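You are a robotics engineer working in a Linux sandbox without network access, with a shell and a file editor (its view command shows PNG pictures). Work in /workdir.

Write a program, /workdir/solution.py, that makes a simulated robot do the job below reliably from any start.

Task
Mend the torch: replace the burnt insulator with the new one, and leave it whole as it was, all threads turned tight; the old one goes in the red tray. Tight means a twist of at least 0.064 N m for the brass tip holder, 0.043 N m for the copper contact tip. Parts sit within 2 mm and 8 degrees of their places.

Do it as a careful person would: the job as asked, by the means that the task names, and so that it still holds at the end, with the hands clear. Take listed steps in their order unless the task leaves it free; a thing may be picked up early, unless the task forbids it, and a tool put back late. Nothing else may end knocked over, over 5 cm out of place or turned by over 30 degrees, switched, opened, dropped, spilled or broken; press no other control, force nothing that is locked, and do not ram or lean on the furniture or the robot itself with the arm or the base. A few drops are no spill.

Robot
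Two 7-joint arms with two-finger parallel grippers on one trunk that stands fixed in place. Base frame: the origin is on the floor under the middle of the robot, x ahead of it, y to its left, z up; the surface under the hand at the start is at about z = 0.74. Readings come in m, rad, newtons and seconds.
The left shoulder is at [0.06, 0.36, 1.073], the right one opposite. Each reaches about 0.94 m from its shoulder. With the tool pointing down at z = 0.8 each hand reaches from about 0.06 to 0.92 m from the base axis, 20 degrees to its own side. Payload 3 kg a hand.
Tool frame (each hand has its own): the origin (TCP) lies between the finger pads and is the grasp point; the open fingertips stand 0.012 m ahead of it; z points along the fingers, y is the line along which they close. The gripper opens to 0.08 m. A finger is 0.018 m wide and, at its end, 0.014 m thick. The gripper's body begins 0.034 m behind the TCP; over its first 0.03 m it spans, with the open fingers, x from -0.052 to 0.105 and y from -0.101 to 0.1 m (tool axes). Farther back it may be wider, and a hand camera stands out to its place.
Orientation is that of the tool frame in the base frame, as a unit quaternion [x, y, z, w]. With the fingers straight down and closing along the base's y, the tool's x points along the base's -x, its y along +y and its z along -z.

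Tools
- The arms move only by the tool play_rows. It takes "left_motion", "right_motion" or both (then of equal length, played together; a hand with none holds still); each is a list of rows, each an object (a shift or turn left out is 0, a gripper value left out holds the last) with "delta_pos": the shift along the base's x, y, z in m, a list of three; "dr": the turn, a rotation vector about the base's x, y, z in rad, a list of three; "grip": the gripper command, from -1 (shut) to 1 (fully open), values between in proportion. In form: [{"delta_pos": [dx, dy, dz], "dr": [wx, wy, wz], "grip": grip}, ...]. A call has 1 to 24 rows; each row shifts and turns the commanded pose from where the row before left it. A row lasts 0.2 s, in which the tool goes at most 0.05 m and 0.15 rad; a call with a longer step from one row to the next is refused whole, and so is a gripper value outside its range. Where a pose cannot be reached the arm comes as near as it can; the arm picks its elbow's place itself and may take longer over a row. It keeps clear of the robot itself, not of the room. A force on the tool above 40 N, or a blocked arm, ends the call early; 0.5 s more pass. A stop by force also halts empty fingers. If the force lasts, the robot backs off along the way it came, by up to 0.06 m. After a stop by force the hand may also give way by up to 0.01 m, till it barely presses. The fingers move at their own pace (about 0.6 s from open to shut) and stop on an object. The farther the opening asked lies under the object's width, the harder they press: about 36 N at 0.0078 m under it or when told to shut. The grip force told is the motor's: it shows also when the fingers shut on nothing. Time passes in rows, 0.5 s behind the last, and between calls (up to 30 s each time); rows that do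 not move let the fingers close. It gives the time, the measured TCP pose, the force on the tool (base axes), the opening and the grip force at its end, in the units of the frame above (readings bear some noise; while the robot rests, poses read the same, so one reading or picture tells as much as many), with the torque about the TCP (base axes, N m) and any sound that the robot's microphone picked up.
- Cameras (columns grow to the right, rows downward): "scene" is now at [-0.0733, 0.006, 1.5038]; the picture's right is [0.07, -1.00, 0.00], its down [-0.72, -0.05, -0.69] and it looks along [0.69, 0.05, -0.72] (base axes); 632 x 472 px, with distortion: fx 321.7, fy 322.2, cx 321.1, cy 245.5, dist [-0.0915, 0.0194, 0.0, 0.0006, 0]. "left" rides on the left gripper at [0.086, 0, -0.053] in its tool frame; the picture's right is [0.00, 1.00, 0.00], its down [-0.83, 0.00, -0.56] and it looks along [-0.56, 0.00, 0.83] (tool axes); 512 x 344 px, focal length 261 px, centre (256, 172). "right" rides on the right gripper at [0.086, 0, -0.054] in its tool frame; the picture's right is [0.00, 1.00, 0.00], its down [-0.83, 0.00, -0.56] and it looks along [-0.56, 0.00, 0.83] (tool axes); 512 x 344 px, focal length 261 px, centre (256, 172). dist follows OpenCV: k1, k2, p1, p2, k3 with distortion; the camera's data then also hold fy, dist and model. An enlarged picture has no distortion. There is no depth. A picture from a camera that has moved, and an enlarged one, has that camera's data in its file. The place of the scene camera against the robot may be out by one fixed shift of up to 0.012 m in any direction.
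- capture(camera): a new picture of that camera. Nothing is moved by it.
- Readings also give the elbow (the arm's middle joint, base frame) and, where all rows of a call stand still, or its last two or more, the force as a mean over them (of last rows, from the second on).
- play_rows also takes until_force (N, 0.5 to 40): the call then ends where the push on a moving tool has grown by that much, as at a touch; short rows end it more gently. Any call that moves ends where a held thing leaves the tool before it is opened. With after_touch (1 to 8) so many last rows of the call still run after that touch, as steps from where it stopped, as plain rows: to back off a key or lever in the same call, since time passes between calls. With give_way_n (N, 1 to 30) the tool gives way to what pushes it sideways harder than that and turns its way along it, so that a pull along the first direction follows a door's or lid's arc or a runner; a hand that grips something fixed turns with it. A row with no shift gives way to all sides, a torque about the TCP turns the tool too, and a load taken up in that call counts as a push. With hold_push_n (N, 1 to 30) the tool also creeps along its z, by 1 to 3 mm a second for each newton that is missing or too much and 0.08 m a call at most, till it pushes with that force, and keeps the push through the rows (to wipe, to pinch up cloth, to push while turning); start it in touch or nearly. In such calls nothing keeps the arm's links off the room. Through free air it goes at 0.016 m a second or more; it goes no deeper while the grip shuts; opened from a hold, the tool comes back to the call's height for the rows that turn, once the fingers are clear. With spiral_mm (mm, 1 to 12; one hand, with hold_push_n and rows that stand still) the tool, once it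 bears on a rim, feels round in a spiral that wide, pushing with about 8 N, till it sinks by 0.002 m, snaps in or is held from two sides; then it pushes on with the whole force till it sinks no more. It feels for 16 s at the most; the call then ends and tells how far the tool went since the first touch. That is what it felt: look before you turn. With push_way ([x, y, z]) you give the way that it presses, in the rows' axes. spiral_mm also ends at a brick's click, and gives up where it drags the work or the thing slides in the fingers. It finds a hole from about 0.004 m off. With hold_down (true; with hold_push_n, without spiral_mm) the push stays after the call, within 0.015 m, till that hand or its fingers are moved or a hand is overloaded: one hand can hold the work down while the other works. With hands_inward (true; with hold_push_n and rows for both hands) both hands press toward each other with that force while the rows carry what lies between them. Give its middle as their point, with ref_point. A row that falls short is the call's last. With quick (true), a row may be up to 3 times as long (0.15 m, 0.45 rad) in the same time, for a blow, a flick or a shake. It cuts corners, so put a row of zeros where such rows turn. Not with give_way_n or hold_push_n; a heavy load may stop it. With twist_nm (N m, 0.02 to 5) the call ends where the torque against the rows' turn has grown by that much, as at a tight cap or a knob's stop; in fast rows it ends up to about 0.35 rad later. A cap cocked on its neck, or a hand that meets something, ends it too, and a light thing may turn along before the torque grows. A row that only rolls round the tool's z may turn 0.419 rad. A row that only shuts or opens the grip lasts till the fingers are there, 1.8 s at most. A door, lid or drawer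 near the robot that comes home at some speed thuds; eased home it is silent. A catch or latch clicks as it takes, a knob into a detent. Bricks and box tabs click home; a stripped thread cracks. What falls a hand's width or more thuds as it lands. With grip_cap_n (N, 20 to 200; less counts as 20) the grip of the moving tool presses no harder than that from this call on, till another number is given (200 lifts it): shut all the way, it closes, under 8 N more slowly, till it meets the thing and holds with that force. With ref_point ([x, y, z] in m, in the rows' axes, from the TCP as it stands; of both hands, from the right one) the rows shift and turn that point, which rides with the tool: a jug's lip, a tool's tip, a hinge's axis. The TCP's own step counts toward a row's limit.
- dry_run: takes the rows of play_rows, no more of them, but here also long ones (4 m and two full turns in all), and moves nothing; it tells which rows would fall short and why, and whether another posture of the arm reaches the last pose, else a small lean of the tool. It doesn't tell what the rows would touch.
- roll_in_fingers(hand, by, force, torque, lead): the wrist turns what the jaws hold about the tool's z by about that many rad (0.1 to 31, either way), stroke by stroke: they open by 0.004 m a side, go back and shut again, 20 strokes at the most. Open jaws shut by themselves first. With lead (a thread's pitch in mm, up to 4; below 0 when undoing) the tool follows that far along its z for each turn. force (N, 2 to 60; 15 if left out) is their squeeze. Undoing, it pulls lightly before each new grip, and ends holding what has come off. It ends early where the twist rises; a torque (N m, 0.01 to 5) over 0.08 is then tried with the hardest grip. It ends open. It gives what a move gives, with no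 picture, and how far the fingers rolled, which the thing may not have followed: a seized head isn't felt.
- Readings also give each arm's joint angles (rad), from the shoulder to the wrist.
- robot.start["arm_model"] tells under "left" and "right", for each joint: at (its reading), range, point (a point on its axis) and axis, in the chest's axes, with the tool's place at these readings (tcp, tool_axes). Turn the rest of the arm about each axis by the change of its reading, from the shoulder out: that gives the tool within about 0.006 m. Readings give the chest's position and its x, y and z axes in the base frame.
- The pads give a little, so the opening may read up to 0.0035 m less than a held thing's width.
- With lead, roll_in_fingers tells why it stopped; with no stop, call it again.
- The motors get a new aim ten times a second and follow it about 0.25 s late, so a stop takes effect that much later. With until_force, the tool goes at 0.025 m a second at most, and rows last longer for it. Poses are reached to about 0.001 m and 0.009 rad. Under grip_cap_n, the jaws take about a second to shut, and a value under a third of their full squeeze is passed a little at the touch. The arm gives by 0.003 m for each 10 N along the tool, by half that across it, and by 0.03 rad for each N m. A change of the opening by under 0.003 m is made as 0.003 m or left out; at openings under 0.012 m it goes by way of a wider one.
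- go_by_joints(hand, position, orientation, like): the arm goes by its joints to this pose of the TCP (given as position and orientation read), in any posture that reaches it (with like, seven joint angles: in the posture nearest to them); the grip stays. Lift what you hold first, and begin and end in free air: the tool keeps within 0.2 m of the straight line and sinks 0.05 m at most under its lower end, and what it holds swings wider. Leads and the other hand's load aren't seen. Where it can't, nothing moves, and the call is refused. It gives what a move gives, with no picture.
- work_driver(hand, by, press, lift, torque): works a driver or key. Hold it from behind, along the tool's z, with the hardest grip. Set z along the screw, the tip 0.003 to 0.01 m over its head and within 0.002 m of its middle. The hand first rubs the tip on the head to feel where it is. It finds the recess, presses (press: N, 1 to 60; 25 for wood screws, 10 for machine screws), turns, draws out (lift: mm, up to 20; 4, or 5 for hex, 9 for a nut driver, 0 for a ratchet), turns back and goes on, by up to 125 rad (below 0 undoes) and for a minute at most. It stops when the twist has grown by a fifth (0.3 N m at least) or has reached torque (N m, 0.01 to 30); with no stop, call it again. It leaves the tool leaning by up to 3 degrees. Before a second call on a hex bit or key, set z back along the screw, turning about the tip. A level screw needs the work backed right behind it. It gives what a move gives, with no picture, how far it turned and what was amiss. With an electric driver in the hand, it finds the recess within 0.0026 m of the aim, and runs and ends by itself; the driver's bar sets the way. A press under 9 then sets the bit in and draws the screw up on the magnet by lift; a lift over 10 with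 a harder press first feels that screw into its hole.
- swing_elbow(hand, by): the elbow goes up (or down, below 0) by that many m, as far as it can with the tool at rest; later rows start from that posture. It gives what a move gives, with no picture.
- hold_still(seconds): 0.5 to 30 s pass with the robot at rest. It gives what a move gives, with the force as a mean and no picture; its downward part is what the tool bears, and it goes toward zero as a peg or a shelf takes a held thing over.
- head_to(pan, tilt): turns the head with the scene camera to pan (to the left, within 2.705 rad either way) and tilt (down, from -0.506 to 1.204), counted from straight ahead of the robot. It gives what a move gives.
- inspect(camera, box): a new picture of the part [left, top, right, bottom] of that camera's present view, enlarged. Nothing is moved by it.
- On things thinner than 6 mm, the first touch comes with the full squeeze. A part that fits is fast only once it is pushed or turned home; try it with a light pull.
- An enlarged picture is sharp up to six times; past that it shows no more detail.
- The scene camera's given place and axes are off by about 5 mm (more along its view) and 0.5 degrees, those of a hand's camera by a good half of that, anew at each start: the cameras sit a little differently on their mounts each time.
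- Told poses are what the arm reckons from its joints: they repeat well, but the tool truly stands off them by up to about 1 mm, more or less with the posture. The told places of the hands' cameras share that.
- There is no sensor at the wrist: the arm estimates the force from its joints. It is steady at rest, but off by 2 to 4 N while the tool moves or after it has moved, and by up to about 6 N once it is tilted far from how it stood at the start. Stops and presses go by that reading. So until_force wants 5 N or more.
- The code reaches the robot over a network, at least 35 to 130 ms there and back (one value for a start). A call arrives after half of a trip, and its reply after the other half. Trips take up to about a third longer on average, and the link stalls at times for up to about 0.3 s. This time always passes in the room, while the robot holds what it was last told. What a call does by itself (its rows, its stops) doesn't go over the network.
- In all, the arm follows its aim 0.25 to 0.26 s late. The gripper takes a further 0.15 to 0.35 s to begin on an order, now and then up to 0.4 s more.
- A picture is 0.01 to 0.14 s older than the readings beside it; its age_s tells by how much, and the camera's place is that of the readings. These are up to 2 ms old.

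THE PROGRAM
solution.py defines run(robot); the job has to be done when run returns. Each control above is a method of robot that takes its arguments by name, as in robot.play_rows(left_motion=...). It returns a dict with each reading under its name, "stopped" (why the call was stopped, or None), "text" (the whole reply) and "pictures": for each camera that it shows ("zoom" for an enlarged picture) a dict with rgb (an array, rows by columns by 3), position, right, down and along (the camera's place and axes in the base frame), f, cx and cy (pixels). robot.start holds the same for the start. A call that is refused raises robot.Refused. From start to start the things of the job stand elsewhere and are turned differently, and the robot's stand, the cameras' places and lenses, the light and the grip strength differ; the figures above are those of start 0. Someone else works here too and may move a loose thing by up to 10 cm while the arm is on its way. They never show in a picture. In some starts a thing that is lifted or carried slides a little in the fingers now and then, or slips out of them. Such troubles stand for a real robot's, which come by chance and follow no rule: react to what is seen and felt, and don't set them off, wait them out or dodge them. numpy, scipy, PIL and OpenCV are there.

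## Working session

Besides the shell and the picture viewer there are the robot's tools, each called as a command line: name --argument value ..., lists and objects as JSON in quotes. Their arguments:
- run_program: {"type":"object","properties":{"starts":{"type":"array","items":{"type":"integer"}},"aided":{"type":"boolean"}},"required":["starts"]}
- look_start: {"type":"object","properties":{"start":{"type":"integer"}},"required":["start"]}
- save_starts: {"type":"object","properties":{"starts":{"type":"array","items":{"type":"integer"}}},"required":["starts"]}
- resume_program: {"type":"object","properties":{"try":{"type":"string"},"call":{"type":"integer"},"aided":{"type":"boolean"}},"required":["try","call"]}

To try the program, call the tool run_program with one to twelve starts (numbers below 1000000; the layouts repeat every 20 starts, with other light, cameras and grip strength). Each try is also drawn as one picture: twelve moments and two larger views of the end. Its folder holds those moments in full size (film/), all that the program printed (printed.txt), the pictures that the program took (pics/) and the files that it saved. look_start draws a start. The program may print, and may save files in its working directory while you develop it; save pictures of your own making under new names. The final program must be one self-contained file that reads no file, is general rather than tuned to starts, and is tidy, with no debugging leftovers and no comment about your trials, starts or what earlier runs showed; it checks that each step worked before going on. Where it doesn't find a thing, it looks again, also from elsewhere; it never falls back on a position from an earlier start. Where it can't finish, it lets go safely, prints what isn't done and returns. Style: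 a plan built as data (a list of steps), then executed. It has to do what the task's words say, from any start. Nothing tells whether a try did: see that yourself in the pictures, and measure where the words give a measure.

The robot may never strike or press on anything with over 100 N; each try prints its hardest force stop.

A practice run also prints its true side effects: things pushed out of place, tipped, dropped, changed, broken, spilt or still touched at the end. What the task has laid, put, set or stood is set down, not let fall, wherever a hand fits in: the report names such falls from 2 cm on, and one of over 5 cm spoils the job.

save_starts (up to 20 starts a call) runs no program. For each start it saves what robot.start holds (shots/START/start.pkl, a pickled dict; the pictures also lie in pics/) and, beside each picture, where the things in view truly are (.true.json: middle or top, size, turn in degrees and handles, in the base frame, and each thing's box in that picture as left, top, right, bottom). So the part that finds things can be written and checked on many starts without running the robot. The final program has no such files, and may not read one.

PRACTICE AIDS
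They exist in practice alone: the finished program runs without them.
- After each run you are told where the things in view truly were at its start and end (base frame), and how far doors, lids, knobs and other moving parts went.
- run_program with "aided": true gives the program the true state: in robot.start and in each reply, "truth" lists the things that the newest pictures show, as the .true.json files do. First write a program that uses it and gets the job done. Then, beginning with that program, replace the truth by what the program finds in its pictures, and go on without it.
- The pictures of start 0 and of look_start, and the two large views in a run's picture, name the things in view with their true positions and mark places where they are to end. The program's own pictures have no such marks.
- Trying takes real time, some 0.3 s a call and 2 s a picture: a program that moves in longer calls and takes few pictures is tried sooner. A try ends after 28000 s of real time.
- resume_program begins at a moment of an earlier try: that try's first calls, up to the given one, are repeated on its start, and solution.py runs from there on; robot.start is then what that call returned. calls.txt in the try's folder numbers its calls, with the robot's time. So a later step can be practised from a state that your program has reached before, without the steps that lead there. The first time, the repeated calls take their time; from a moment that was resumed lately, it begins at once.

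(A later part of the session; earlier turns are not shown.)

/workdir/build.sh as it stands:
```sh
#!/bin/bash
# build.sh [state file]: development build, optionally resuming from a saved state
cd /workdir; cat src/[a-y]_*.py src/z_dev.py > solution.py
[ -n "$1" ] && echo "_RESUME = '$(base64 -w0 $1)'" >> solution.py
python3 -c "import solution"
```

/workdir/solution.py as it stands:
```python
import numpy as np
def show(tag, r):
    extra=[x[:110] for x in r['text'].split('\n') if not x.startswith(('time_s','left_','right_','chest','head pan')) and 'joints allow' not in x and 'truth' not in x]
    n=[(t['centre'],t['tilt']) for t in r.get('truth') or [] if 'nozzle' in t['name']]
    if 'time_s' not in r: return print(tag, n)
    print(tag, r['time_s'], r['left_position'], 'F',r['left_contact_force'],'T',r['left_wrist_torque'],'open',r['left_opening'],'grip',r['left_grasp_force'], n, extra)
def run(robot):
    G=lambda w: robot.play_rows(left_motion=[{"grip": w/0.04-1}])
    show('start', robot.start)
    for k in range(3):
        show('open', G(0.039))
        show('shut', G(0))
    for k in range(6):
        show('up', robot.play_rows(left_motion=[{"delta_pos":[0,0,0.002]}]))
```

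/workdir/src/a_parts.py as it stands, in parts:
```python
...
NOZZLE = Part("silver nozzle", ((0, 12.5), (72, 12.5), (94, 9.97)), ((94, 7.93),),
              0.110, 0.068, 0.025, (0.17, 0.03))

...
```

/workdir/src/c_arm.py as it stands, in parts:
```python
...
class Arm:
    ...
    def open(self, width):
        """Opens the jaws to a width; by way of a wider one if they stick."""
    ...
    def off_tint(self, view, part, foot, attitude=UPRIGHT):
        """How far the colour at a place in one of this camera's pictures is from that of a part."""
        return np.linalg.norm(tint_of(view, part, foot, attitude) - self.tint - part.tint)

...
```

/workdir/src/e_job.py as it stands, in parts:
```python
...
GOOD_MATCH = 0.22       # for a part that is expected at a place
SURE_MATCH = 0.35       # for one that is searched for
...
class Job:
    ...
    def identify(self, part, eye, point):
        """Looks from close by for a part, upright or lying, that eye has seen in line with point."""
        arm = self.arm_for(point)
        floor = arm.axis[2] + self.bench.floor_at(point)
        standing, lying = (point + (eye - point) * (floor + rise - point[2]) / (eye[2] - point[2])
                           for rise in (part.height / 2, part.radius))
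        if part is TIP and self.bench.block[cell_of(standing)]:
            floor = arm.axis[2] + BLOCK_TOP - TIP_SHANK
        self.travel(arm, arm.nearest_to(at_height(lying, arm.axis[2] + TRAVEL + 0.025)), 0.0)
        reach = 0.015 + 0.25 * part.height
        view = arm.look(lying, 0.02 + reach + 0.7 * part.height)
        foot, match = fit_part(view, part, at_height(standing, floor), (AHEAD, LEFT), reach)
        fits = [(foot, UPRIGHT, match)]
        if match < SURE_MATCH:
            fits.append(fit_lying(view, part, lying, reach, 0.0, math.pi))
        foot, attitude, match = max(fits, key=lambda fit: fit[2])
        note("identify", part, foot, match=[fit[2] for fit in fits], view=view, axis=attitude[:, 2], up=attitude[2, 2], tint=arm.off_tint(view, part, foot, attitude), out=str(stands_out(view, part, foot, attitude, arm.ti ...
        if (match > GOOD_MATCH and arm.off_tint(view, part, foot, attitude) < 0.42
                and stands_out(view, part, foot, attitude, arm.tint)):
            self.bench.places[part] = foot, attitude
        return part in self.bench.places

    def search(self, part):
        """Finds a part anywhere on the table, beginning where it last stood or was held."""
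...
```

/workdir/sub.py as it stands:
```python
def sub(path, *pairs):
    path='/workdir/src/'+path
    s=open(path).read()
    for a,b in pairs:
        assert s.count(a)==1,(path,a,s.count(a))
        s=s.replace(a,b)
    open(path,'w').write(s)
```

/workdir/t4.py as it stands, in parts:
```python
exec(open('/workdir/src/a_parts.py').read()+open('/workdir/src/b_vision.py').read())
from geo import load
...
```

```bash
cd /workdir && cat > exp_grip.py <<'EOF'
import numpy as np, collections
def run(robot):
    rng=np.random.default_rng(SEED)
    last=[robot.start]
    def P(rows, **k):
        last[0]=robot.play_rows(left_motion=rows, **k); return last[0]
    G=lambda w, **k: P([{"grip": w/0.04-1}], **k)
    pos=lambda: np.array(last[0]['left_position'])
    Z=[{"delta_pos":[0,0,0]}]
    home=pos(); off=np.zeros(3); count=collections.Counter(); stuck=collections.Counter(); out=[]
    for i in range(N):
        v=VARIANTS[i%len(VARIANTS)]
        new=rng.uniform(-1,1,3)*[0.0005,0.0008,ZR] if i else off
        P([{"delta_pos":(home+new-pos()).tolist()}]+Z); off=pos()-home
        if v=='direct': G(0, grip_cap_n=200)
        elif v=='two': G(0.028, grip_cap_n=200); G(0)
        elif v=='cap': G(0, grip_cap_n=25); 
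        elif v=='cap2': G(0, grip_cap_n=20); G(0, grip_cap_n=200)
        r=P(Z); o=r['left_opening']; g=r['left_grasp_force']; t=r['time_s']; p=pos(); f=np.array(r['left_contact_force'])
        r=G(0.039); dt=r['time_s']-t; dy=(pos()-p)[1]; df=r['left_contact_force'][1]-f[1]
        bad=abs(dy)>0.0022 or dt>2.5 or abs(r['left_opening']-0.039)>0.001
        count[v]+=1; stuck[v]+=bad
        out.append(f"{i} {v} off={np.round(off*1e3,1)} o={o} g={g} dt={dt:.1f} dy={dy*1e3:.1f} df={df:.1f} o2={r['left_opening']} {'STUCK' if bad else ''}")
        if bad: G(0.06); G(0.039)
    open('cycles.txt','w').write('\n'.join(out)); print(dict(count), dict(stuck))
EOF
(echo "SEED=1; N=150; ZR=0.0015; VARIANTS=('direct','two','cap')"; cat exp_grip.py) > solution.py
```

```text
(no output)
```

resume_program --try "runs/034_start7" --call 76

```text
start 7: the program ran to its end; ended at 836 s after 666 calls; force stops 0; side effects: none; picture: runs/042_start7/film.png
truly, at the start (base frame, m): new insulator middle [0.558, -0.006, 0.746], turned 0.0 degrees; copper contact tip middle [0.6, -0.08, 0.927], turned -90.0 degrees; silver nozzle middle [0.6, -0.08, 0.897], turned -90.0 degrees; mig scrap top [0.678, -0.254, 0.744], turned -90.0 degrees; grooved yellow roller middle [0.575, 0.23, 0.746], turned -90.0 degrees; grooved yellow roller middle [0.643, 0.23, 0.746], turned -90.0 degrees
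truly, at the end (base frame, m): new insulator middle [0.558, -0.006, 0.746], turned 0.0 degrees; silver nozzle middle [0.601, -0.081, 0.897], turned -90.0 degrees; mig scrap top [0.678, -0.254, 0.744], turned -90.0 degrees; red tray middle [0.678, -0.254, 0.752], turned -90.0 degrees; torch leaflet middle [0.934, -0.165, 0.873], turned -101.0 degrees; grooved yellow roller middle [0.575, 0.23, 0.746], turned -90.0 degrees; grooved yellow roller middle [0.643, 0.23, 0.746], turned -90.0 degrees; plain black roller middle [0.575, 0.3, 0.746], turned -90.0 degrees; grooved blue roller middle [0.643, 0.3, 0.746], turned -90.0 degrees; red axle cap middle [0.711, 0.3, 0.746], turned -90.0 degrees
{'direct': 50, 'two': 50, 'cap': 50} {'direct': np.int64(6), 'two': np.int64(2), 'cap': 0}
```

```bash
cd /workdir && grep STUCK runs/042_start7/cycles.txt; head -12 runs/042_start7/cycles.txt; python3 - <<'EOF'
import re,collections,numpy as np
d=collections.defaultdict(list)
for l in open('/workdir/runs/042_start7/cycles.txt'):
    v=l.split()[1]; d[v].append([float(re.search(k+r'=(-?[\d.]+)',l)[1]) for k in (' o',' g','dt','dy','df')])
for v,a in d.items():
    a=np.array(a); print(v,'o',np.percentile(a[:,0],[0,50,100]),'g',np.percentile(a[:,1],[0,50,100]),'dt',np.sort(a[:,2])[-8:],'dy',np.sort(abs(a[:,3]))[-10:])
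EOF
```

```text
0 direct off=[-0.1  0.  -0.1] o=0.0247 g=33.9 dt=1.1 dy=-4.3 df=-12.9 o2=0.0372 STUCK
6 direct off=[-0.1 -0.8 -0.3] o=0.0245 g=33.8 dt=1.2 dy=5.8 df=12.6 o2=0.0365 STUCK
24 direct off=[ 1.  -0.1 -0.2] o=0.0245 g=33.8 dt=0.9 dy=5.2 df=12.1 o2=0.0367 STUCK
33 direct off=[-1.4 -1.9 -0.3] o=0.0247 g=33.7 dt=1.5 dy=5.5 df=11.8 o2=0.0365 STUCK
37 two off=[-0.6 -4.7 -0.1] o=0.0245 g=33.7 dt=2.0 dy=5.8 df=6.4 o2=0.0365 STUCK
48 direct off=[-1.3 -4.1 -0.4] o=0.0247 g=33.9 dt=1.5 dy=5.6 df=7.0 o2=0.0365 STUCK
129 direct off=[ 0.7  0.5 -0.2] o=0.0247 g=34.1 dt=1.0 dy=5.8 df=12.0 o2=0.0367 STUCK
142 two off=[0. 0. 0.] o=0.0245 g=34.6 dt=1.1 dy=5.3 df=14.0 o2=0.0365 STUCK
0 direct off=[-0.1  0.  -0.1] o=0.0247 g=33.9 dt=1.1 dy=-4.3 df=-12.9 o2=0.0372 STUCK
1 two off=[ 0.2  6.2 -1.9] o=0.025 g=34.0 dt=1.4 dy=0.1 df=8.5 o2=0.0389 
2 cap off=[ 0.7  3.9 -0.3] o=0.025 g=22.9 dt=1.5 dy=-0.1 df=5.8 o2=0.0389 
3 direct off=[0.5 2.5 0. ] o=0.0247 g=34.1 dt=1.1 dy=1.1 df=1.0 o2=0.0389 
4 two off=[-0.6  1.  -0.3] o=0.0245 g=34.2 dt=1.2 dy=-0.3 df=-1.0 o2=0.0384 
5 cap off=[ 0.2  0.9 -0.3] o=0.0247 g=20.1 dt=1.0 dy=0.0 df=0.1 o2=0.0389 
6 direct off=[-0.1 -0.8 -0.3] o=0.0245 g=33.8 dt=1.2 dy=5.8 df=12.6 o2=0.0365 STUCK
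7 two off=[-1.1 -7.4  0.3] o=0.0247 g=33.7 dt=1.6 dy=0.0 df=-12.6 o2=0.0386 
8 cap off=[-1.5 -6.7  1.6] o=0.0247 g=20.8 dt=1.4 dy=0.1 df=-11.9 o2=0.0389 
9 direct off=[-0.6 -5.3  1.2] o=0.0247 g=34.2 dt=1.6 dy=0.1 df=-9.8 o2=0.0386 
10 two off=[-1.1 -6.   2. ] o=0.0247 g=33.9 dt=1.6 dy=0.2 df=-9.6 o2=0.0386 
11 cap off=[-0.2 -5.1  0.7] o=0.025 g=20.0 dt=1.6 dy=0.1 df=-10.3 o2=0.0389 
direct o [0.0245 0.0247 0.0247] g [33.4 34.  34.4] dt [1.6 1.6 1.6 1.6 1.6 1.8 2.  2. ] dy [0.5 0.5 1.1 1.8 4.3 5.2 5.5 5.6 5.8 5.8]
two o [0.0245 0.0247 0.025 ] g [33.2 33.9 34.6] dt [1.6 1.6 1.6 1.8 1.8 1.8 2.  2. ] dy [0.2 0.3 0.3 0.3 0.4 0.4 1.  1.2 5.3 5.8]
cap o [0.0247 0.0247 0.025 ] g [19.7  20.55 23.7 ] dt [1.6 1.6 1.6 2.  2.  2.  2.  2. ] dy [0.2 0.2 0.2 0.3 0.6 0.7 0.7 0.7 1.2 1.3]
```

```bash
cd /workdir && cat > solution.py <<'EOF'
import numpy as np
def run(robot):
    rng=np.random.default_rng(2)
    last=[robot.start]
    def P(rows, **k):
        last[0]=robot.play_rows(left_motion=rows, **k); return last[0]
    G=lambda w, **k: P([{"grip": w/0.04-1}], **k)
    pos=lambda: np.array(last[0]['left_position'])
    Z=[{"delta_pos":[0,0,0]}]
    off=np.zeros(3); out=[]
    for i,z in enumerate(np.r_[np.arange(-4.5,9,0.075), np.arange(9,-4.5,-0.075)]):
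        new=np.array([*rng.uniform(-1,1,2)*0.0004, z/1e3])
        P([{"delta_pos":(new-off).tolist()}]+Z); off=new
        r=G(0); o=r['left_opening']; p=pos(); t=r['time_s']
        r=G(0.039); dt=r['time_s']-t; dy=(pos()-p)[1]
        bad=abs(dy)>0.0022 or dt>2.5 or abs(r['left_opening']-0.039)>0.001
        out.append(f"{p[2]*1e3-850:.1f} {o} {dt:.1f} {dy*1e3:.1f} {int(bad)}")
        if bad: G(0.06); G(0.039)
    open('cycles.txt','w').write('\n'.join(out))
EOF
```

```text
(no output)
```

resume_program --try "runs/034_start7" --call 76

```text
start 7: the program ran to its end; ended at 1256 s after 1082 calls; force stops 0; side effects: none; picture: runs/043_start7/film.png
truly, at the start (base frame, m): new insulator middle [0.558, -0.006, 0.746], turned 0.0 degrees; copper contact tip middle [0.6, -0.08, 0.927], turned -90.0 degrees; silver nozzle middle [0.6, -0.08, 0.897], turned -90.0 degrees; mig scrap top [0.678, -0.254, 0.744], turned -90.0 degrees; grooved yellow roller middle [0.575, 0.23, 0.746], turned -90.0 degrees; grooved yellow roller middle [0.643, 0.23, 0.746], turned -90.0 degrees
truly, at the end (base frame, m): new insulator middle [0.558, -0.006, 0.746], turned 0.0 degrees; silver nozzle middle [0.6, -0.08, 0.897], turned -89.0 degrees; mig scrap top [0.678, -0.254, 0.744], turned -90.0 degrees; red tray middle [0.678, -0.254, 0.752], turned -90.0 degrees; torch leaflet middle [0.934, -0.165, 0.873], turned -101.0 degrees; grooved yellow roller middle [0.575, 0.23, 0.746], turned -90.0 degrees; grooved yellow roller middle [0.643, 0.23, 0.746], turned -90.0 degrees; plain black roller middle [0.575, 0.3, 0.746], turned -90.0 degrees; grooved blue roller middle [0.643, 0.3, 0.746], turned -90.0 degrees; red axle cap middle [0.711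, 0.3, 0.746], turned -90.0 degrees
```

```bash
cd /workdir && python3 - <<'EOF'
import numpy as np,glob
a=np.loadtxt(sorted(glob.glob('runs/*/cycles.txt'))[-1])
for lo in np.arange(62,77,0.5):
    m=(a[:,0]>=lo)&(a[:,0]<lo+0.5)
    if m.any(): print(lo, m.sum(), 'stuck',int(a[m,4].sum()), 'open',a[m,1].min(),a[m,1].max(),'dy',abs(a[m,3]).max())
EOF
```

```text
62.0 3 stuck 0 open 0.0247 0.025 dy 0.8
62.5 13 stuck 0 open 0.0247 0.025 dy 0.7
63.0 16 stuck 0 open 0.0247 0.025 dy 0.1
63.5 7 stuck 0 open 0.025 0.025 dy 0.1
64.0 1 stuck 0 open 0.025 0.025 dy 0.3
64.5 14 stuck 0 open 0.0247 0.025 dy 0.2
65.0 15 stuck 0 open 0.0247 0.025 dy 0.4
65.5 9 stuck 0 open 0.0247 0.025 dy 0.1
66.0 9 stuck 0 open 0.0247 0.025 dy 0.0
66.5 9 stuck 0 open 0.0247 0.0247 dy 0.1
67.0 5 stuck 1 open 0.0245 0.025 dy 5.4
67.5 13 stuck 0 open 0.0247 0.025 dy 0.3
68.0 10 stuck 0 open 0.0247 0.0247 dy 0.3
68.5 11 stuck 0 open 0.0247 0.0247 dy 0.1
69.0 7 stuck 0 open 0.0247 0.0247 dy 0.1
69.5 9 stuck 0 open 0.0247 0.0247 dy 0.5
70.0 14 stuck 0 open 0.0247 0.0247 dy 0.2
70.5 7 stuck 0 open 0.0247 0.0247 dy 0.1
71.0 11 stuck 0 open 0.0247 0.0247 dy 0.5
71.5 12 stuck 0 open 0.0247 0.0247 dy 0.4
72.0 6 stuck 0 open 0.0247 0.0247 dy 1.0
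72.5 16 stuck 0 open 0.0245 0.0247 dy 0.2
73.0 9 stuck 0 open 0.0245 0.0247 dy 0.1
73.5 9 stuck 0 open 0.0247 0.0247 dy 0.1
74.0 5 stuck 0 open 0.0247 0.0247 dy 0.3
74.5 17 stuck 0 open 0.0247 0.0247 dy 0.5
75.0 10 stuck 0 open 0.0245 0.0247 dy 0.0
75.5 8 stuck 0 open 0.0245 0.0245 dy 0.3
76.0 13 stuck 0 open 0.0245 0.0245 dy 1.3
76.5 6 stuck 0 open 0.0245 0.0245 dy 0.3
```

```bash
cd /workdir && python3 - <<'EOF'
from sub import sub
sub('a_parts.py',("0.110, 0.068, 0.025","0.110, 0.064, 0.025"))
sub('e_job.py',("""        if (match > GOOD_MATCH and arm.off_tint(view, part, foot, attitude) < 0.42
                and stands_out""","""        needed = SURE_MATCH if part is NOZZLE else GOOD_MATCH       # it mirrors the table, so its colour tells little
        if (match > needed and arm.off_tint(view, part, foot, attitude) < 0.42
                and stands_out"""))
EOF
./build.sh; python3 - <<'EOF'
import glob,re,numpy as np
np.set_printoptions(precision=2,suppress=True)
for f in sorted(glob.glob('/workdir/runs/03[34]_*/log.txt')):
    J={int(l.split()[0]):np.array(l.split()[2:12],float) for l in open(f.replace('log','joints'))}
    L=open(f).read().split('\n'); out=[]
    for i,l in enumerate(L):
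        m=re.match(r'\[(\d+)\] in hand (insula|ring|diffus) @\[([^\]]*)\].*moved=\[([^\]]*)\]',l)
        if not m: continue
        n=int(m[1]); tcp=J[max(k for k in J if k<=n)][:3]*1e3
        d=np.array(m[3].split(),float)-tcp
        probes=0
        for k in L[i+1:]:
            if 'probe' in k: probes+=1
            elif not k.startswith('   ['): break
        mv=np.array(m[4].split(),float)
        out.append(f"{m[2][:3]} d=({d[0]:.1f},{d[1]:.1f}) mv=({mv[1]:.1f},{mv[2]:.1f}) n={probes}")
    print(f.split('/')[-2][4:], ' | '.join(out))
EOF
```

```text
start16 ins d=(-0.1,1.0) mv=(-0.0,-0.2) n=1 | rin d=(0.0,0.5) mv=(0.5,0.1) n=1 | dif d=(-1.0,0.5) mv=(0.9,0.0) n=1
start19 ins d=(-0.8,-0.2) mv=(-0.6,-0.1) n=1 | rin d=(-0.9,-0.1) mv=(0.1,-0.1) n=1 | dif d=(-0.6,-0.2) mv=(0.0,0.2) n=1
start8 ins d=(-0.1,0.9) mv=(0.2,0.4) n=1 | rin d=(0.1,0.1) mv=(0.3,-1.0) n=1 | dif d=(-0.9,0.1) mv=(-0.2,0.5) n=2
start9 ins d=(-0.3,-0.1) mv=(-0.1,-0.1) n=1 | rin d=(-0.1,0.5) mv=(0.6,3.0) n=0 | rin d=(0.1,0.2) mv=(0.4,-0.3) n=1 | dif d=(-0.9,-0.1) mv=(0.0,-0.1) n=1
start10 ins d=(-0.2,-0.6) mv=(-0.5,0.2) n=1 | rin d=(0.1,-0.5) mv=(-0.9,-1.0) n=7 | rin d=(-0.0,-0.6) mv=(0.1,-0.7) n=1 | dif d=(-0.7,-0.6) mv=(-1.5,-0.1) n=1
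start11 ins d=(-0.2,-0.2) mv=(-0.3,-0.6) n=1 | rin d=(-0.3,0.5) mv=(-0.1,-0.5) n=1 | dif d=(-1.3,-0.4) mv=(-0.1,0.1) n=1
start12 ins d=(-0.1,0.4) mv=(-0.2,0.3) n=1 | rin d=(0.6,0.2) mv=(-0.0,0.4) n=1 | dif d=(-1.5,0.7) mv=(0.7,0.2) n=1
start13 ins d=(-0.5,0.3) mv=(0.8,-0.8) n=1 | rin d=(-0.2,0.1) mv=(0.2,-0.2) n=1 | dif d=(-0.1,0.5) mv=(0.1,-0.3) n=1
start14 ins d=(-0.4,-0.3) mv=(-0.7,0.5) n=1 | rin d=(-0.3,0.6) mv=(0.2,0.1) n=1 | dif d=(-1.0,-0.3) mv=(-1.1,-0.2) n=7
start15 ins d=(0.0,0.9) mv=(0.6,-0.2) n=1 | rin d=(-0.2,0.5) mv=(0.2,0.1) n=1 | dif d=(-1.1,0.4) mv=(0.9,-0.4) n=1
start17 ins d=(0.2,0.0) mv=(0.0,-0.2) n=1 | rin d=(0.1,0.3) mv=(0.1,-0.2) n=1 | dif d=(-0.8,0.4) mv=(0.1,-0.1) n=1
start18 ins d=(-0.5,0.5) mv=(0.8,-0.1) n=1 | rin d=(-0.3,-0.5) mv=(-0.1,-0.7) n=1 | dif d=(-1.2,-0.1) mv=(-0.3,-0.2) n=4
start2 ins d=(218.9,-558.6) mv=(1.3,-0.1) n=1 | rin d=(0.1,0.8) mv=(1.1,0.5) n=1 | dif d=(-0.6,0.5) mv=(0.6,0.2) n=1
start3 ins d=(0.2,0.3) mv=(0.2,-0.1) n=1 | rin d=(0.3,0.7) mv=(1.1,-0.1) n=1 | dif d=(0.1,0.8) mv=(0.8,0.8) n=2
start5 ins d=(-0.1,-0.4) mv=(-0.4,0.4) n=1 | rin d=(0.2,-0.4) mv=(-0.5,-0.1) n=1 | dif d=(-1.1,-0.1) mv=(-0.1,-0.5) n=1
start7 
```

```bash
cd /workdir && ./build.sh && tail -3 solution.py
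```

```text
        _run(spy)
    finally:
        print('calls', spy.n, 'time', spy.t, 'real', round(_tm.time() - t0))
```

run_program --starts '[7,20,21,24,26,27,28,29,39,48,49,59]' --aided true

```text
start 7: the program ran to its end; ended at 1081 s after 767 calls; force stops 1, the hardest at 40 N; side effects: none; picture: runs/044_start7/film.png
truly, at the start (base frame, m): new insulator middle [0.558, -0.006, 0.746], turned 0.0 degrees; copper contact tip middle [0.6, -0.08, 0.927], turned -90.0 degrees; silver nozzle middle [0.6, -0.08, 0.897], turned -90.0 degrees; mig scrap top [0.678, -0.254, 0.744], turned -90.0 degrees; grooved yellow roller middle [0.575, 0.23, 0.746], turned -90.0 degrees; grooved yellow roller middle [0.643, 0.23, 0.746], turned -90.0 degrees
truly, at the end (base frame, m): silver nozzle middle [0.6, -0.08, 0.897], turned -74.0 degrees; burnt insulator middle [0.684, -0.254, 0.75], turned -151.0 degrees; mig scrap top [0.678, -0.254, 0.744], turned -90.0 degrees
Trying again: the silver nozzle has left the left hand.
Trying again: the silver nozzle has left the left hand.
The torch is mended.
calls 767 time 1081.0 real 809

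start 20: the program ran to its end; ended at 950 s after 683 calls; force stops 0; side effects: none; picture: runs/044_start20/film.png
truly, at the start (base frame, m): new insulator middle [0.547, 0.157, 0.746], turned 47.0 degrees; copper contact tip middle [0.55, 0.02, 0.927], turned -90.0 degrees; silver nozzle middle [0.55, 0.02, 0.897], turned -90.0 degrees; mig scrap top [0.537, -0.125, 0.744], turned 152.0 degrees; red tray middle [0.537, -0.125, 0.752], turned 152.0 degrees
truly, at the end (base frame, m): silver nozzle middle [0.55, 0.02, 0.897], turned -89.0 degrees; burnt insulator middle [0.542, -0.123, 0.75], turned -91.0 degrees; mig scrap top [0.537, -0.125, 0.744], turned 152.0 degrees; grooved blue roller middle [0.525, 0.47, 0.746], turned -90.0 degrees; plain black roller middle [0.525, 0.4, 0.746], turned -90.0 degrees
The torch is mended.
calls 683 time 950.1 real 704

start 21: the program ran to its end; ended at 1013 s after 722 calls; force stops 0; side effects: none; picture: runs/044_start21/film.png
truly, at the start (base frame, m): new insulator middle [0.671, 0.208, 0.746], turned 147.0 degrees; copper contact tip middle [0.6, 0.12, 0.927], turned -90.0 degrees; silver nozzle middle [0.6, 0.12, 0.897], turned -90.0 degrees; mig scrap top [0.555, 0.051, 0.744], turned -154.0 degrees
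truly, at the end (base frame, m): copper contact tip middle [0.6, 0.12, 0.927], turned 59.0 degrees; silver nozzle middle [0.6, 0.12, 0.897], turned -89.0 degrees; burnt insulator middle [0.56, 0.051, 0.75], turned -41.0 degrees; mig scrap top [0.555, 0.051, 0.744], turned -154.0 degrees
Trying again: the brass tip holder is no longer where it stood.
The torch is mended.
calls 722 time 1013.1 real 749

start 24: the program ran to its end; ended at 999 s after 688 calls; force stops 0; side effects: none; picture: runs/044_start24/film.png
truly, at the start (base frame, m): new insulator middle [0.534, 0.049, 0.746], turned 3.0 degrees; copper contact tip middle [0.55, 0.12, 0.927], turned -90.0 degrees; silver nozzle middle [0.55, 0.12, 0.897], turned -90.0 degrees; mig scrap top [0.57, -0.048, 0.744], turned -63.0 degrees; grooved yellow roller middle [0.593, 0.43, 0.746], turned -90.0 degrees; grooved yellow roller middle [0.525, 0.43, 0.746], turned -90.0 degrees; red tray middle [0.57, -0.048, 0.752], turned -63.0 degrees; grooved blue roller middle [0.593, 0.5, 0.746], turned -90.0 degrees; plain black roller middle [0.525, 0.5, 0.746], turned -90.0 degrees; red axle cap middle [0.661, 0.5, 0.746], turned -90.0 degrees
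truly, at the end (base frame, m): silver nozzle middle [0.55, 0.12, 0.897], turned -90.0 degrees; burnt insulator middle [0.574, -0.045, 0.75], turned -95.0 degrees; mig scrap top [0.57, -0.048, 0.744], turned -63.0 degrees; plain black roller middle [0.525, 0.5, 0.746], turned -90.0 degrees; grooved yellow roller middle [0.525, 0.43, 0.746], turned -90.0 degrees; grooved blue roller middle [0.525, 0.57, 0.746], turned -90.0 degrees
The torch is mended.
calls 688 time 999.1 real 729

start 26: the program ran to its end; ended at 985 s after 705 calls; force stops 0; side effects: none; picture: runs/044_start26/film.png
truly, at the start (base frame, m): new insulator middle [0.621, 0.109, 0.746], turned -72.0 degrees; copper contact tip middle [0.55, 0.02, 0.927], turned -90.0 degrees; silver nozzle middle [0.55, 0.02, 0.897], turned -90.0 degrees; mig scrap top [0.532, -0.096, 0.744], turned -99.0 degrees; grooved yellow roller middle [0.525, 0.33, 0.746], turned -90.0 degrees; grooved yellow roller middle [0.593, 0.33, 0.746], turned -90.0 degrees; plain black roller middle [0.525, 0.4, 0.746], turned -90.0 degrees; grooved blue roller middle [0.593, 0.4, 0.746], turned -90.0 degrees
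truly, at the end (base frame, m): silver nozzle middle [0.55, 0.02, 0.897], turned -90.0 degrees; burnt insulator middle [0.538, -0.095, 0.75], turned -29.0 degrees; mig scrap top [0.532, -0.096, 0.744], turned -99.0 degrees; grooved blue roller middle [0.525, 0.47, 0.746], turned -90.0 degrees; plain black roller middle [0.525, 0.4, 0.746], turned -90.0 degrees; long plain rib middle [0.602, -0.49, 0.77], turned -90.0 degrees
The torch is mended.
calls 705 time 984.5 real 714

start 27: the program ran to its end; ended at 1002 s after 722 calls; force stops 0; side effects: none; picture: runs/044_start27/film.png
truly, at the start (base frame, m): new insulator middle [0.558, -0.006, 0.746], turned 0.0 degrees; copper contact tip middle [0.6, -0.08, 0.927], turned -90.0 degrees; silver nozzle middle [0.6, -0.08, 0.897], turned -90.0 degrees; mig scrap top [0.678, -0.254, 0.744], turned -90.0 degrees; red tray middle [0.678, -0.254, 0.752], turned -90.0 degrees; long plain rib middle [0.652, -0.59, 0.77], turned -90.0 degrees; grooved yellow roller middle [0.643, 0.23, 0.746], turned -90.0 degrees; grooved yellow roller middle [0.575, 0.23, 0.746], turned -90.0 degrees; long holed plate middle [0.704, -0.59, 0.77], turned -90.0 degrees
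truly, at the end (base frame, m): silver nozzle middle [0.601, -0.08, 0.897], turned -90.0 degrees; burnt insulator middle [0.682, -0.254, 0.75], turned -151.0 degrees; mig scrap top [0.678, -0.254, 0.744], turned -90.0 degrees
Trying again: the copper contact tip has slid in the fingers.
The torch is mended.
calls 722 time 1001.5 real 736

start 28: the program ran to its end; ended at 1002 s after 695 calls; force stops 0; side effects: none; picture: runs/044_start28/film.png
truly, at the start (base frame, m): new insulator middle [0.499, -0.025, 0.746], turned 130.0 degrees; copper contact tip middle [0.55, 0.02, 0.927], turned -90.0 degrees; silver nozzle middle [0.55, 0.02, 0.897], turned -90.0 degrees; mig scrap top [0.605, -0.15, 0.744], turned -81.0 degrees; grooved yellow roller middle [0.525, 0.33, 0.746], turned -90.0 degrees; grooved yellow roller middle [0.593, 0.33, 0.746], turned -90.0 degrees; plain black roller middle [0.525, 0.4, 0.746], turned -90.0 degrees
truly, at the end (base frame, m): silver nozzle middle [0.55, 0.02, 0.897], turned -90.0 degrees; burnt insulator middle [0.61, -0.149, 0.75], turned -133.0 degrees; mig scrap top [0.605, -0.15, 0.744], turned -81.0 degrees; grooved blue roller middle [0.525, 0.47, 0.746], turned -90.0 degrees; plain black roller middle [0.525, 0.4, 0.746], turned -90.0 degrees
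The torch is mended.
calls 695 time 1001.4 real 730

start 29: the program ran to its end; ended at 1084 s after 782 calls; force stops 0; side effects: none; picture: runs/044_start29/film.png
truly, at the start (base frame, m): new insulator middle [0.675, -0.034, 0.746], turned 74.0 degrees; copper contact tip middle [0.55, 0.12, 0.927], turned -90.0 degrees; silver nozzle middle [0.55, 0.12, 0.897], turned -90.0 degrees; mig scrap top [0.45, 0.043, 0.744], turned 154.0 degrees
truly, at the end (base frame, m): silver nozzle middle [0.55, 0.12, 0.897], turned -90.0 degrees; burnt insulator middle [0.456, 0.042, 0.75], turned -90.0 degrees; mig scrap top [0.45, 0.043, 0.744], turned 154.0 degrees; plain black roller middle [0.525, 0.5, 0.746], turned -90.0 degrees; grooved yellow roller middle [0.525, 0.43, 0.746], turned -90.0 degrees; grooved blue roller middle [0.525, 0.57, 0.746], turned -90.0 degrees
The torch is mended.
calls 782 time 1084.3 real 839

start 39: the program ran to its end; ended at 1006 s after 709 calls; force stops 0; side effects: none; picture: runs/044_start39/film.png
truly, at the start (base frame, m): new insulator middle [0.562, -0.035, 0.746], turned -152.0 degrees; copper contact tip middle [0.65, -0.03, 0.927], turned -90.0 degrees; silver nozzle middle [0.65, -0.03, 0.897], turned -90.0 degrees; mig scrap top [0.634, -0.159, 0.744], turned -75.0 degrees; grooved yellow roller middle [0.625, 0.28, 0.746], turned -90.0 degrees; grooved yellow roller middle [0.693, 0.28, 0.746], turned -90.0 degrees; plain black roller middle [0.625, 0.35, 0.746], turned -90.0 degrees; grooved blue roller middle [0.693, 0.35, 0.746], turned -90.0 degrees
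truly, at the end (base frame, m): silver nozzle middle [0.65, -0.03, 0.897], turned -90.0 degrees; burnt insulator middle [0.638, -0.158, 0.75], turned -139.0 degrees; mig scrap top [0.634, -0.159, 0.744], turned -75.0 degrees
The torch is mended.
calls 709 time 1006.5 real 736

start 48: the program ran to its end; ended at 1004 s after 702 calls; force stops 1, the hardest at 40 N; side effects: none; picture: runs/044_start48/film.png
truly, at the start (base frame, m): new insulator middle [0.499, -0.025, 0.746], turned 130.0 degrees; copper contact tip middle [0.55, 0.02, 0.927], turned -90.0 degrees; silver nozzle middle [0.55, 0.02, 0.897], turned -90.0 degrees; mig scrap top [0.605, -0.15, 0.744], turned -81.0 degrees; red tray middle [0.605, -0.15, 0.752], turned -81.0 degrees
truly, at the end (base frame, m): silver nozzle middle [0.55, 0.02, 0.897], turned -90.0 degrees; burnt insulator middle [0.61, -0.15, 0.75], turned -135.0 degrees; mig scrap top [0.605, -0.15, 0.744], turned -81.0 degrees; grooved blue roller middle [0.525, 0.47, 0.746], turned -90.0 degrees; plain black roller middle [0.525, 0.4, 0.746], turned -90.0 degrees
The torch is mended.
calls 702 time 1004.3 real 721

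start 49: the program ran to its end; ended at 946 s after 685 calls; force stops 0; side effects: none; picture: runs/044_start49/film.png
truly, at the start (base frame, m): new insulator middle [0.675, -0.034, 0.746], turned 74.0 degrees; copper contact tip middle [0.55, 0.12, 0.927], turned -90.0 degrees; silver nozzle middle [0.55, 0.12, 0.897], turned -90.0 degrees; mig scrap top [0.45, 0.043, 0.744], turned 154.0 degrees
truly, at the end (base frame, m): silver nozzle middle [0.55, 0.12, 0.897], turned -90.0 degrees; burnt insulator middle [0.455, 0.044, 0.75], turned -72.0 degrees; mig scrap top [0.45, 0.043, 0.744], turned 154.0 degrees; plain black roller middle [0.525, 0.5, 0.746], turned -90.0 degrees; grooved yellow roller middle [0.525, 0.43, 0.746], turned -90.0 degrees; grooved blue roller middle [0.525, 0.57, 0.746], turned -90.0 degrees
The torch is mended.
calls 685 time 945.8 real 691

start 59: the program ran to its end; ended at 622 s after 435 calls; force stops 0; side effects: none; picture: runs/044_start59/film.png
truly, at the start (base frame, m): new insulator middle [0.562, -0.035, 0.746], turned -151.0 degrees; silver nozzle middle [0.65, -0.03, 0.897], turned -90.0 degrees; mig scrap top [0.634, -0.159, 0.744], turned -75.0 degrees; red tray middle [0.634, -0.159, 0.752], turned -75.0 degrees
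truly, at the end (base frame, m): new insulator middle [0.563, -0.035, 0.746], turned -151.0 degrees; blue spacer ring middle [0.545, -0.033, 0.749], turned -22.0 degrees; white gas diffuser middle [0.529, 0.05, 0.75], turned -90.0 degrees; brass tip holder middle [0.546, 0.102, 0.755], turned 176.0 degrees; copper contact tip middle [0.673, 0.145, 0.761], turned 121.0 degrees; silver nozzle middle [0.5, 0.36, 0.787], turned -90.0 degrees; burnt insulator middle [0.651, -0.03, 0.874], turned -90.0 degrees; mig scrap top [0.634, -0.159, 0.744], turned -75.0 degrees
Trying again: the brass tip holder has left the left hand.
Trying again: the blue spacer ring has left the left hand.
Trying again: the blue spacer ring is no longer where it was.
Trying again: the blue spacer ring is no longer where it was.
Trying again: the blue spacer ring is no longer where it was.
Trying again: the blue spacer ring is no longer where it was.
Trying again: the blue spacer ring is no longer where it was.
Trying again: the blue spacer ring is no longer where it was.
Trying again: the blue spacer ring is no longer where it was.
Stopped: too many setbacks. Not done: lift off the spacer; put the burnt insulator in the tray; fit the new insulator; fit the spacer; screw the tip holder tight; fit the diffuser; screw the contact tip tight; push the nozzle on; check the tray; take the hands away
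calls 435 time 622.0 real 452
```

```bash
cd /workdir; ls; wc -l src/*.py; cat build.sh; ls runs | tail -20
```

```text
build.sh
devlib.py
exp_cycle.py
exp_grip.py
exp_head.py
geo.py
last.sh
mk.sh
montage.py
mounts.pkl
old
pics
runs
shots
solution.py
src
start0
sub.py
t1.py
t2.py
t3.py
t4.py
t5.py
t6.py
t_lying.py
t_s2.py
t_search.py
vis0.py
   94 src/a_parts.py
  271 src/b_vision.py
  313 src/c_arm.py
  233 src/d_bench.py
  735 src/e_job.py
  113 src/z_dev.py
 1759 total
#!/bin/bash
# build.sh [state file]: development build, optionally resuming from a saved state
cd /workdir; cat src/[a-y]_*.py src/z_dev.py > solution.py
[ -n "$1" ] && echo "_RESUME = '$(base64 -w0 $1)'" >> solution.py
python3 -c "import solution"
036_start7
037_start7
038_start7
039_start7
040_start7
041_start7
042_start7
043_start7
044_start20
044_start21
044_start24
044_start26
044_start27
044_start28
044_start29
044_start39
044_start48
044_start49
044_start59
044_start7
```

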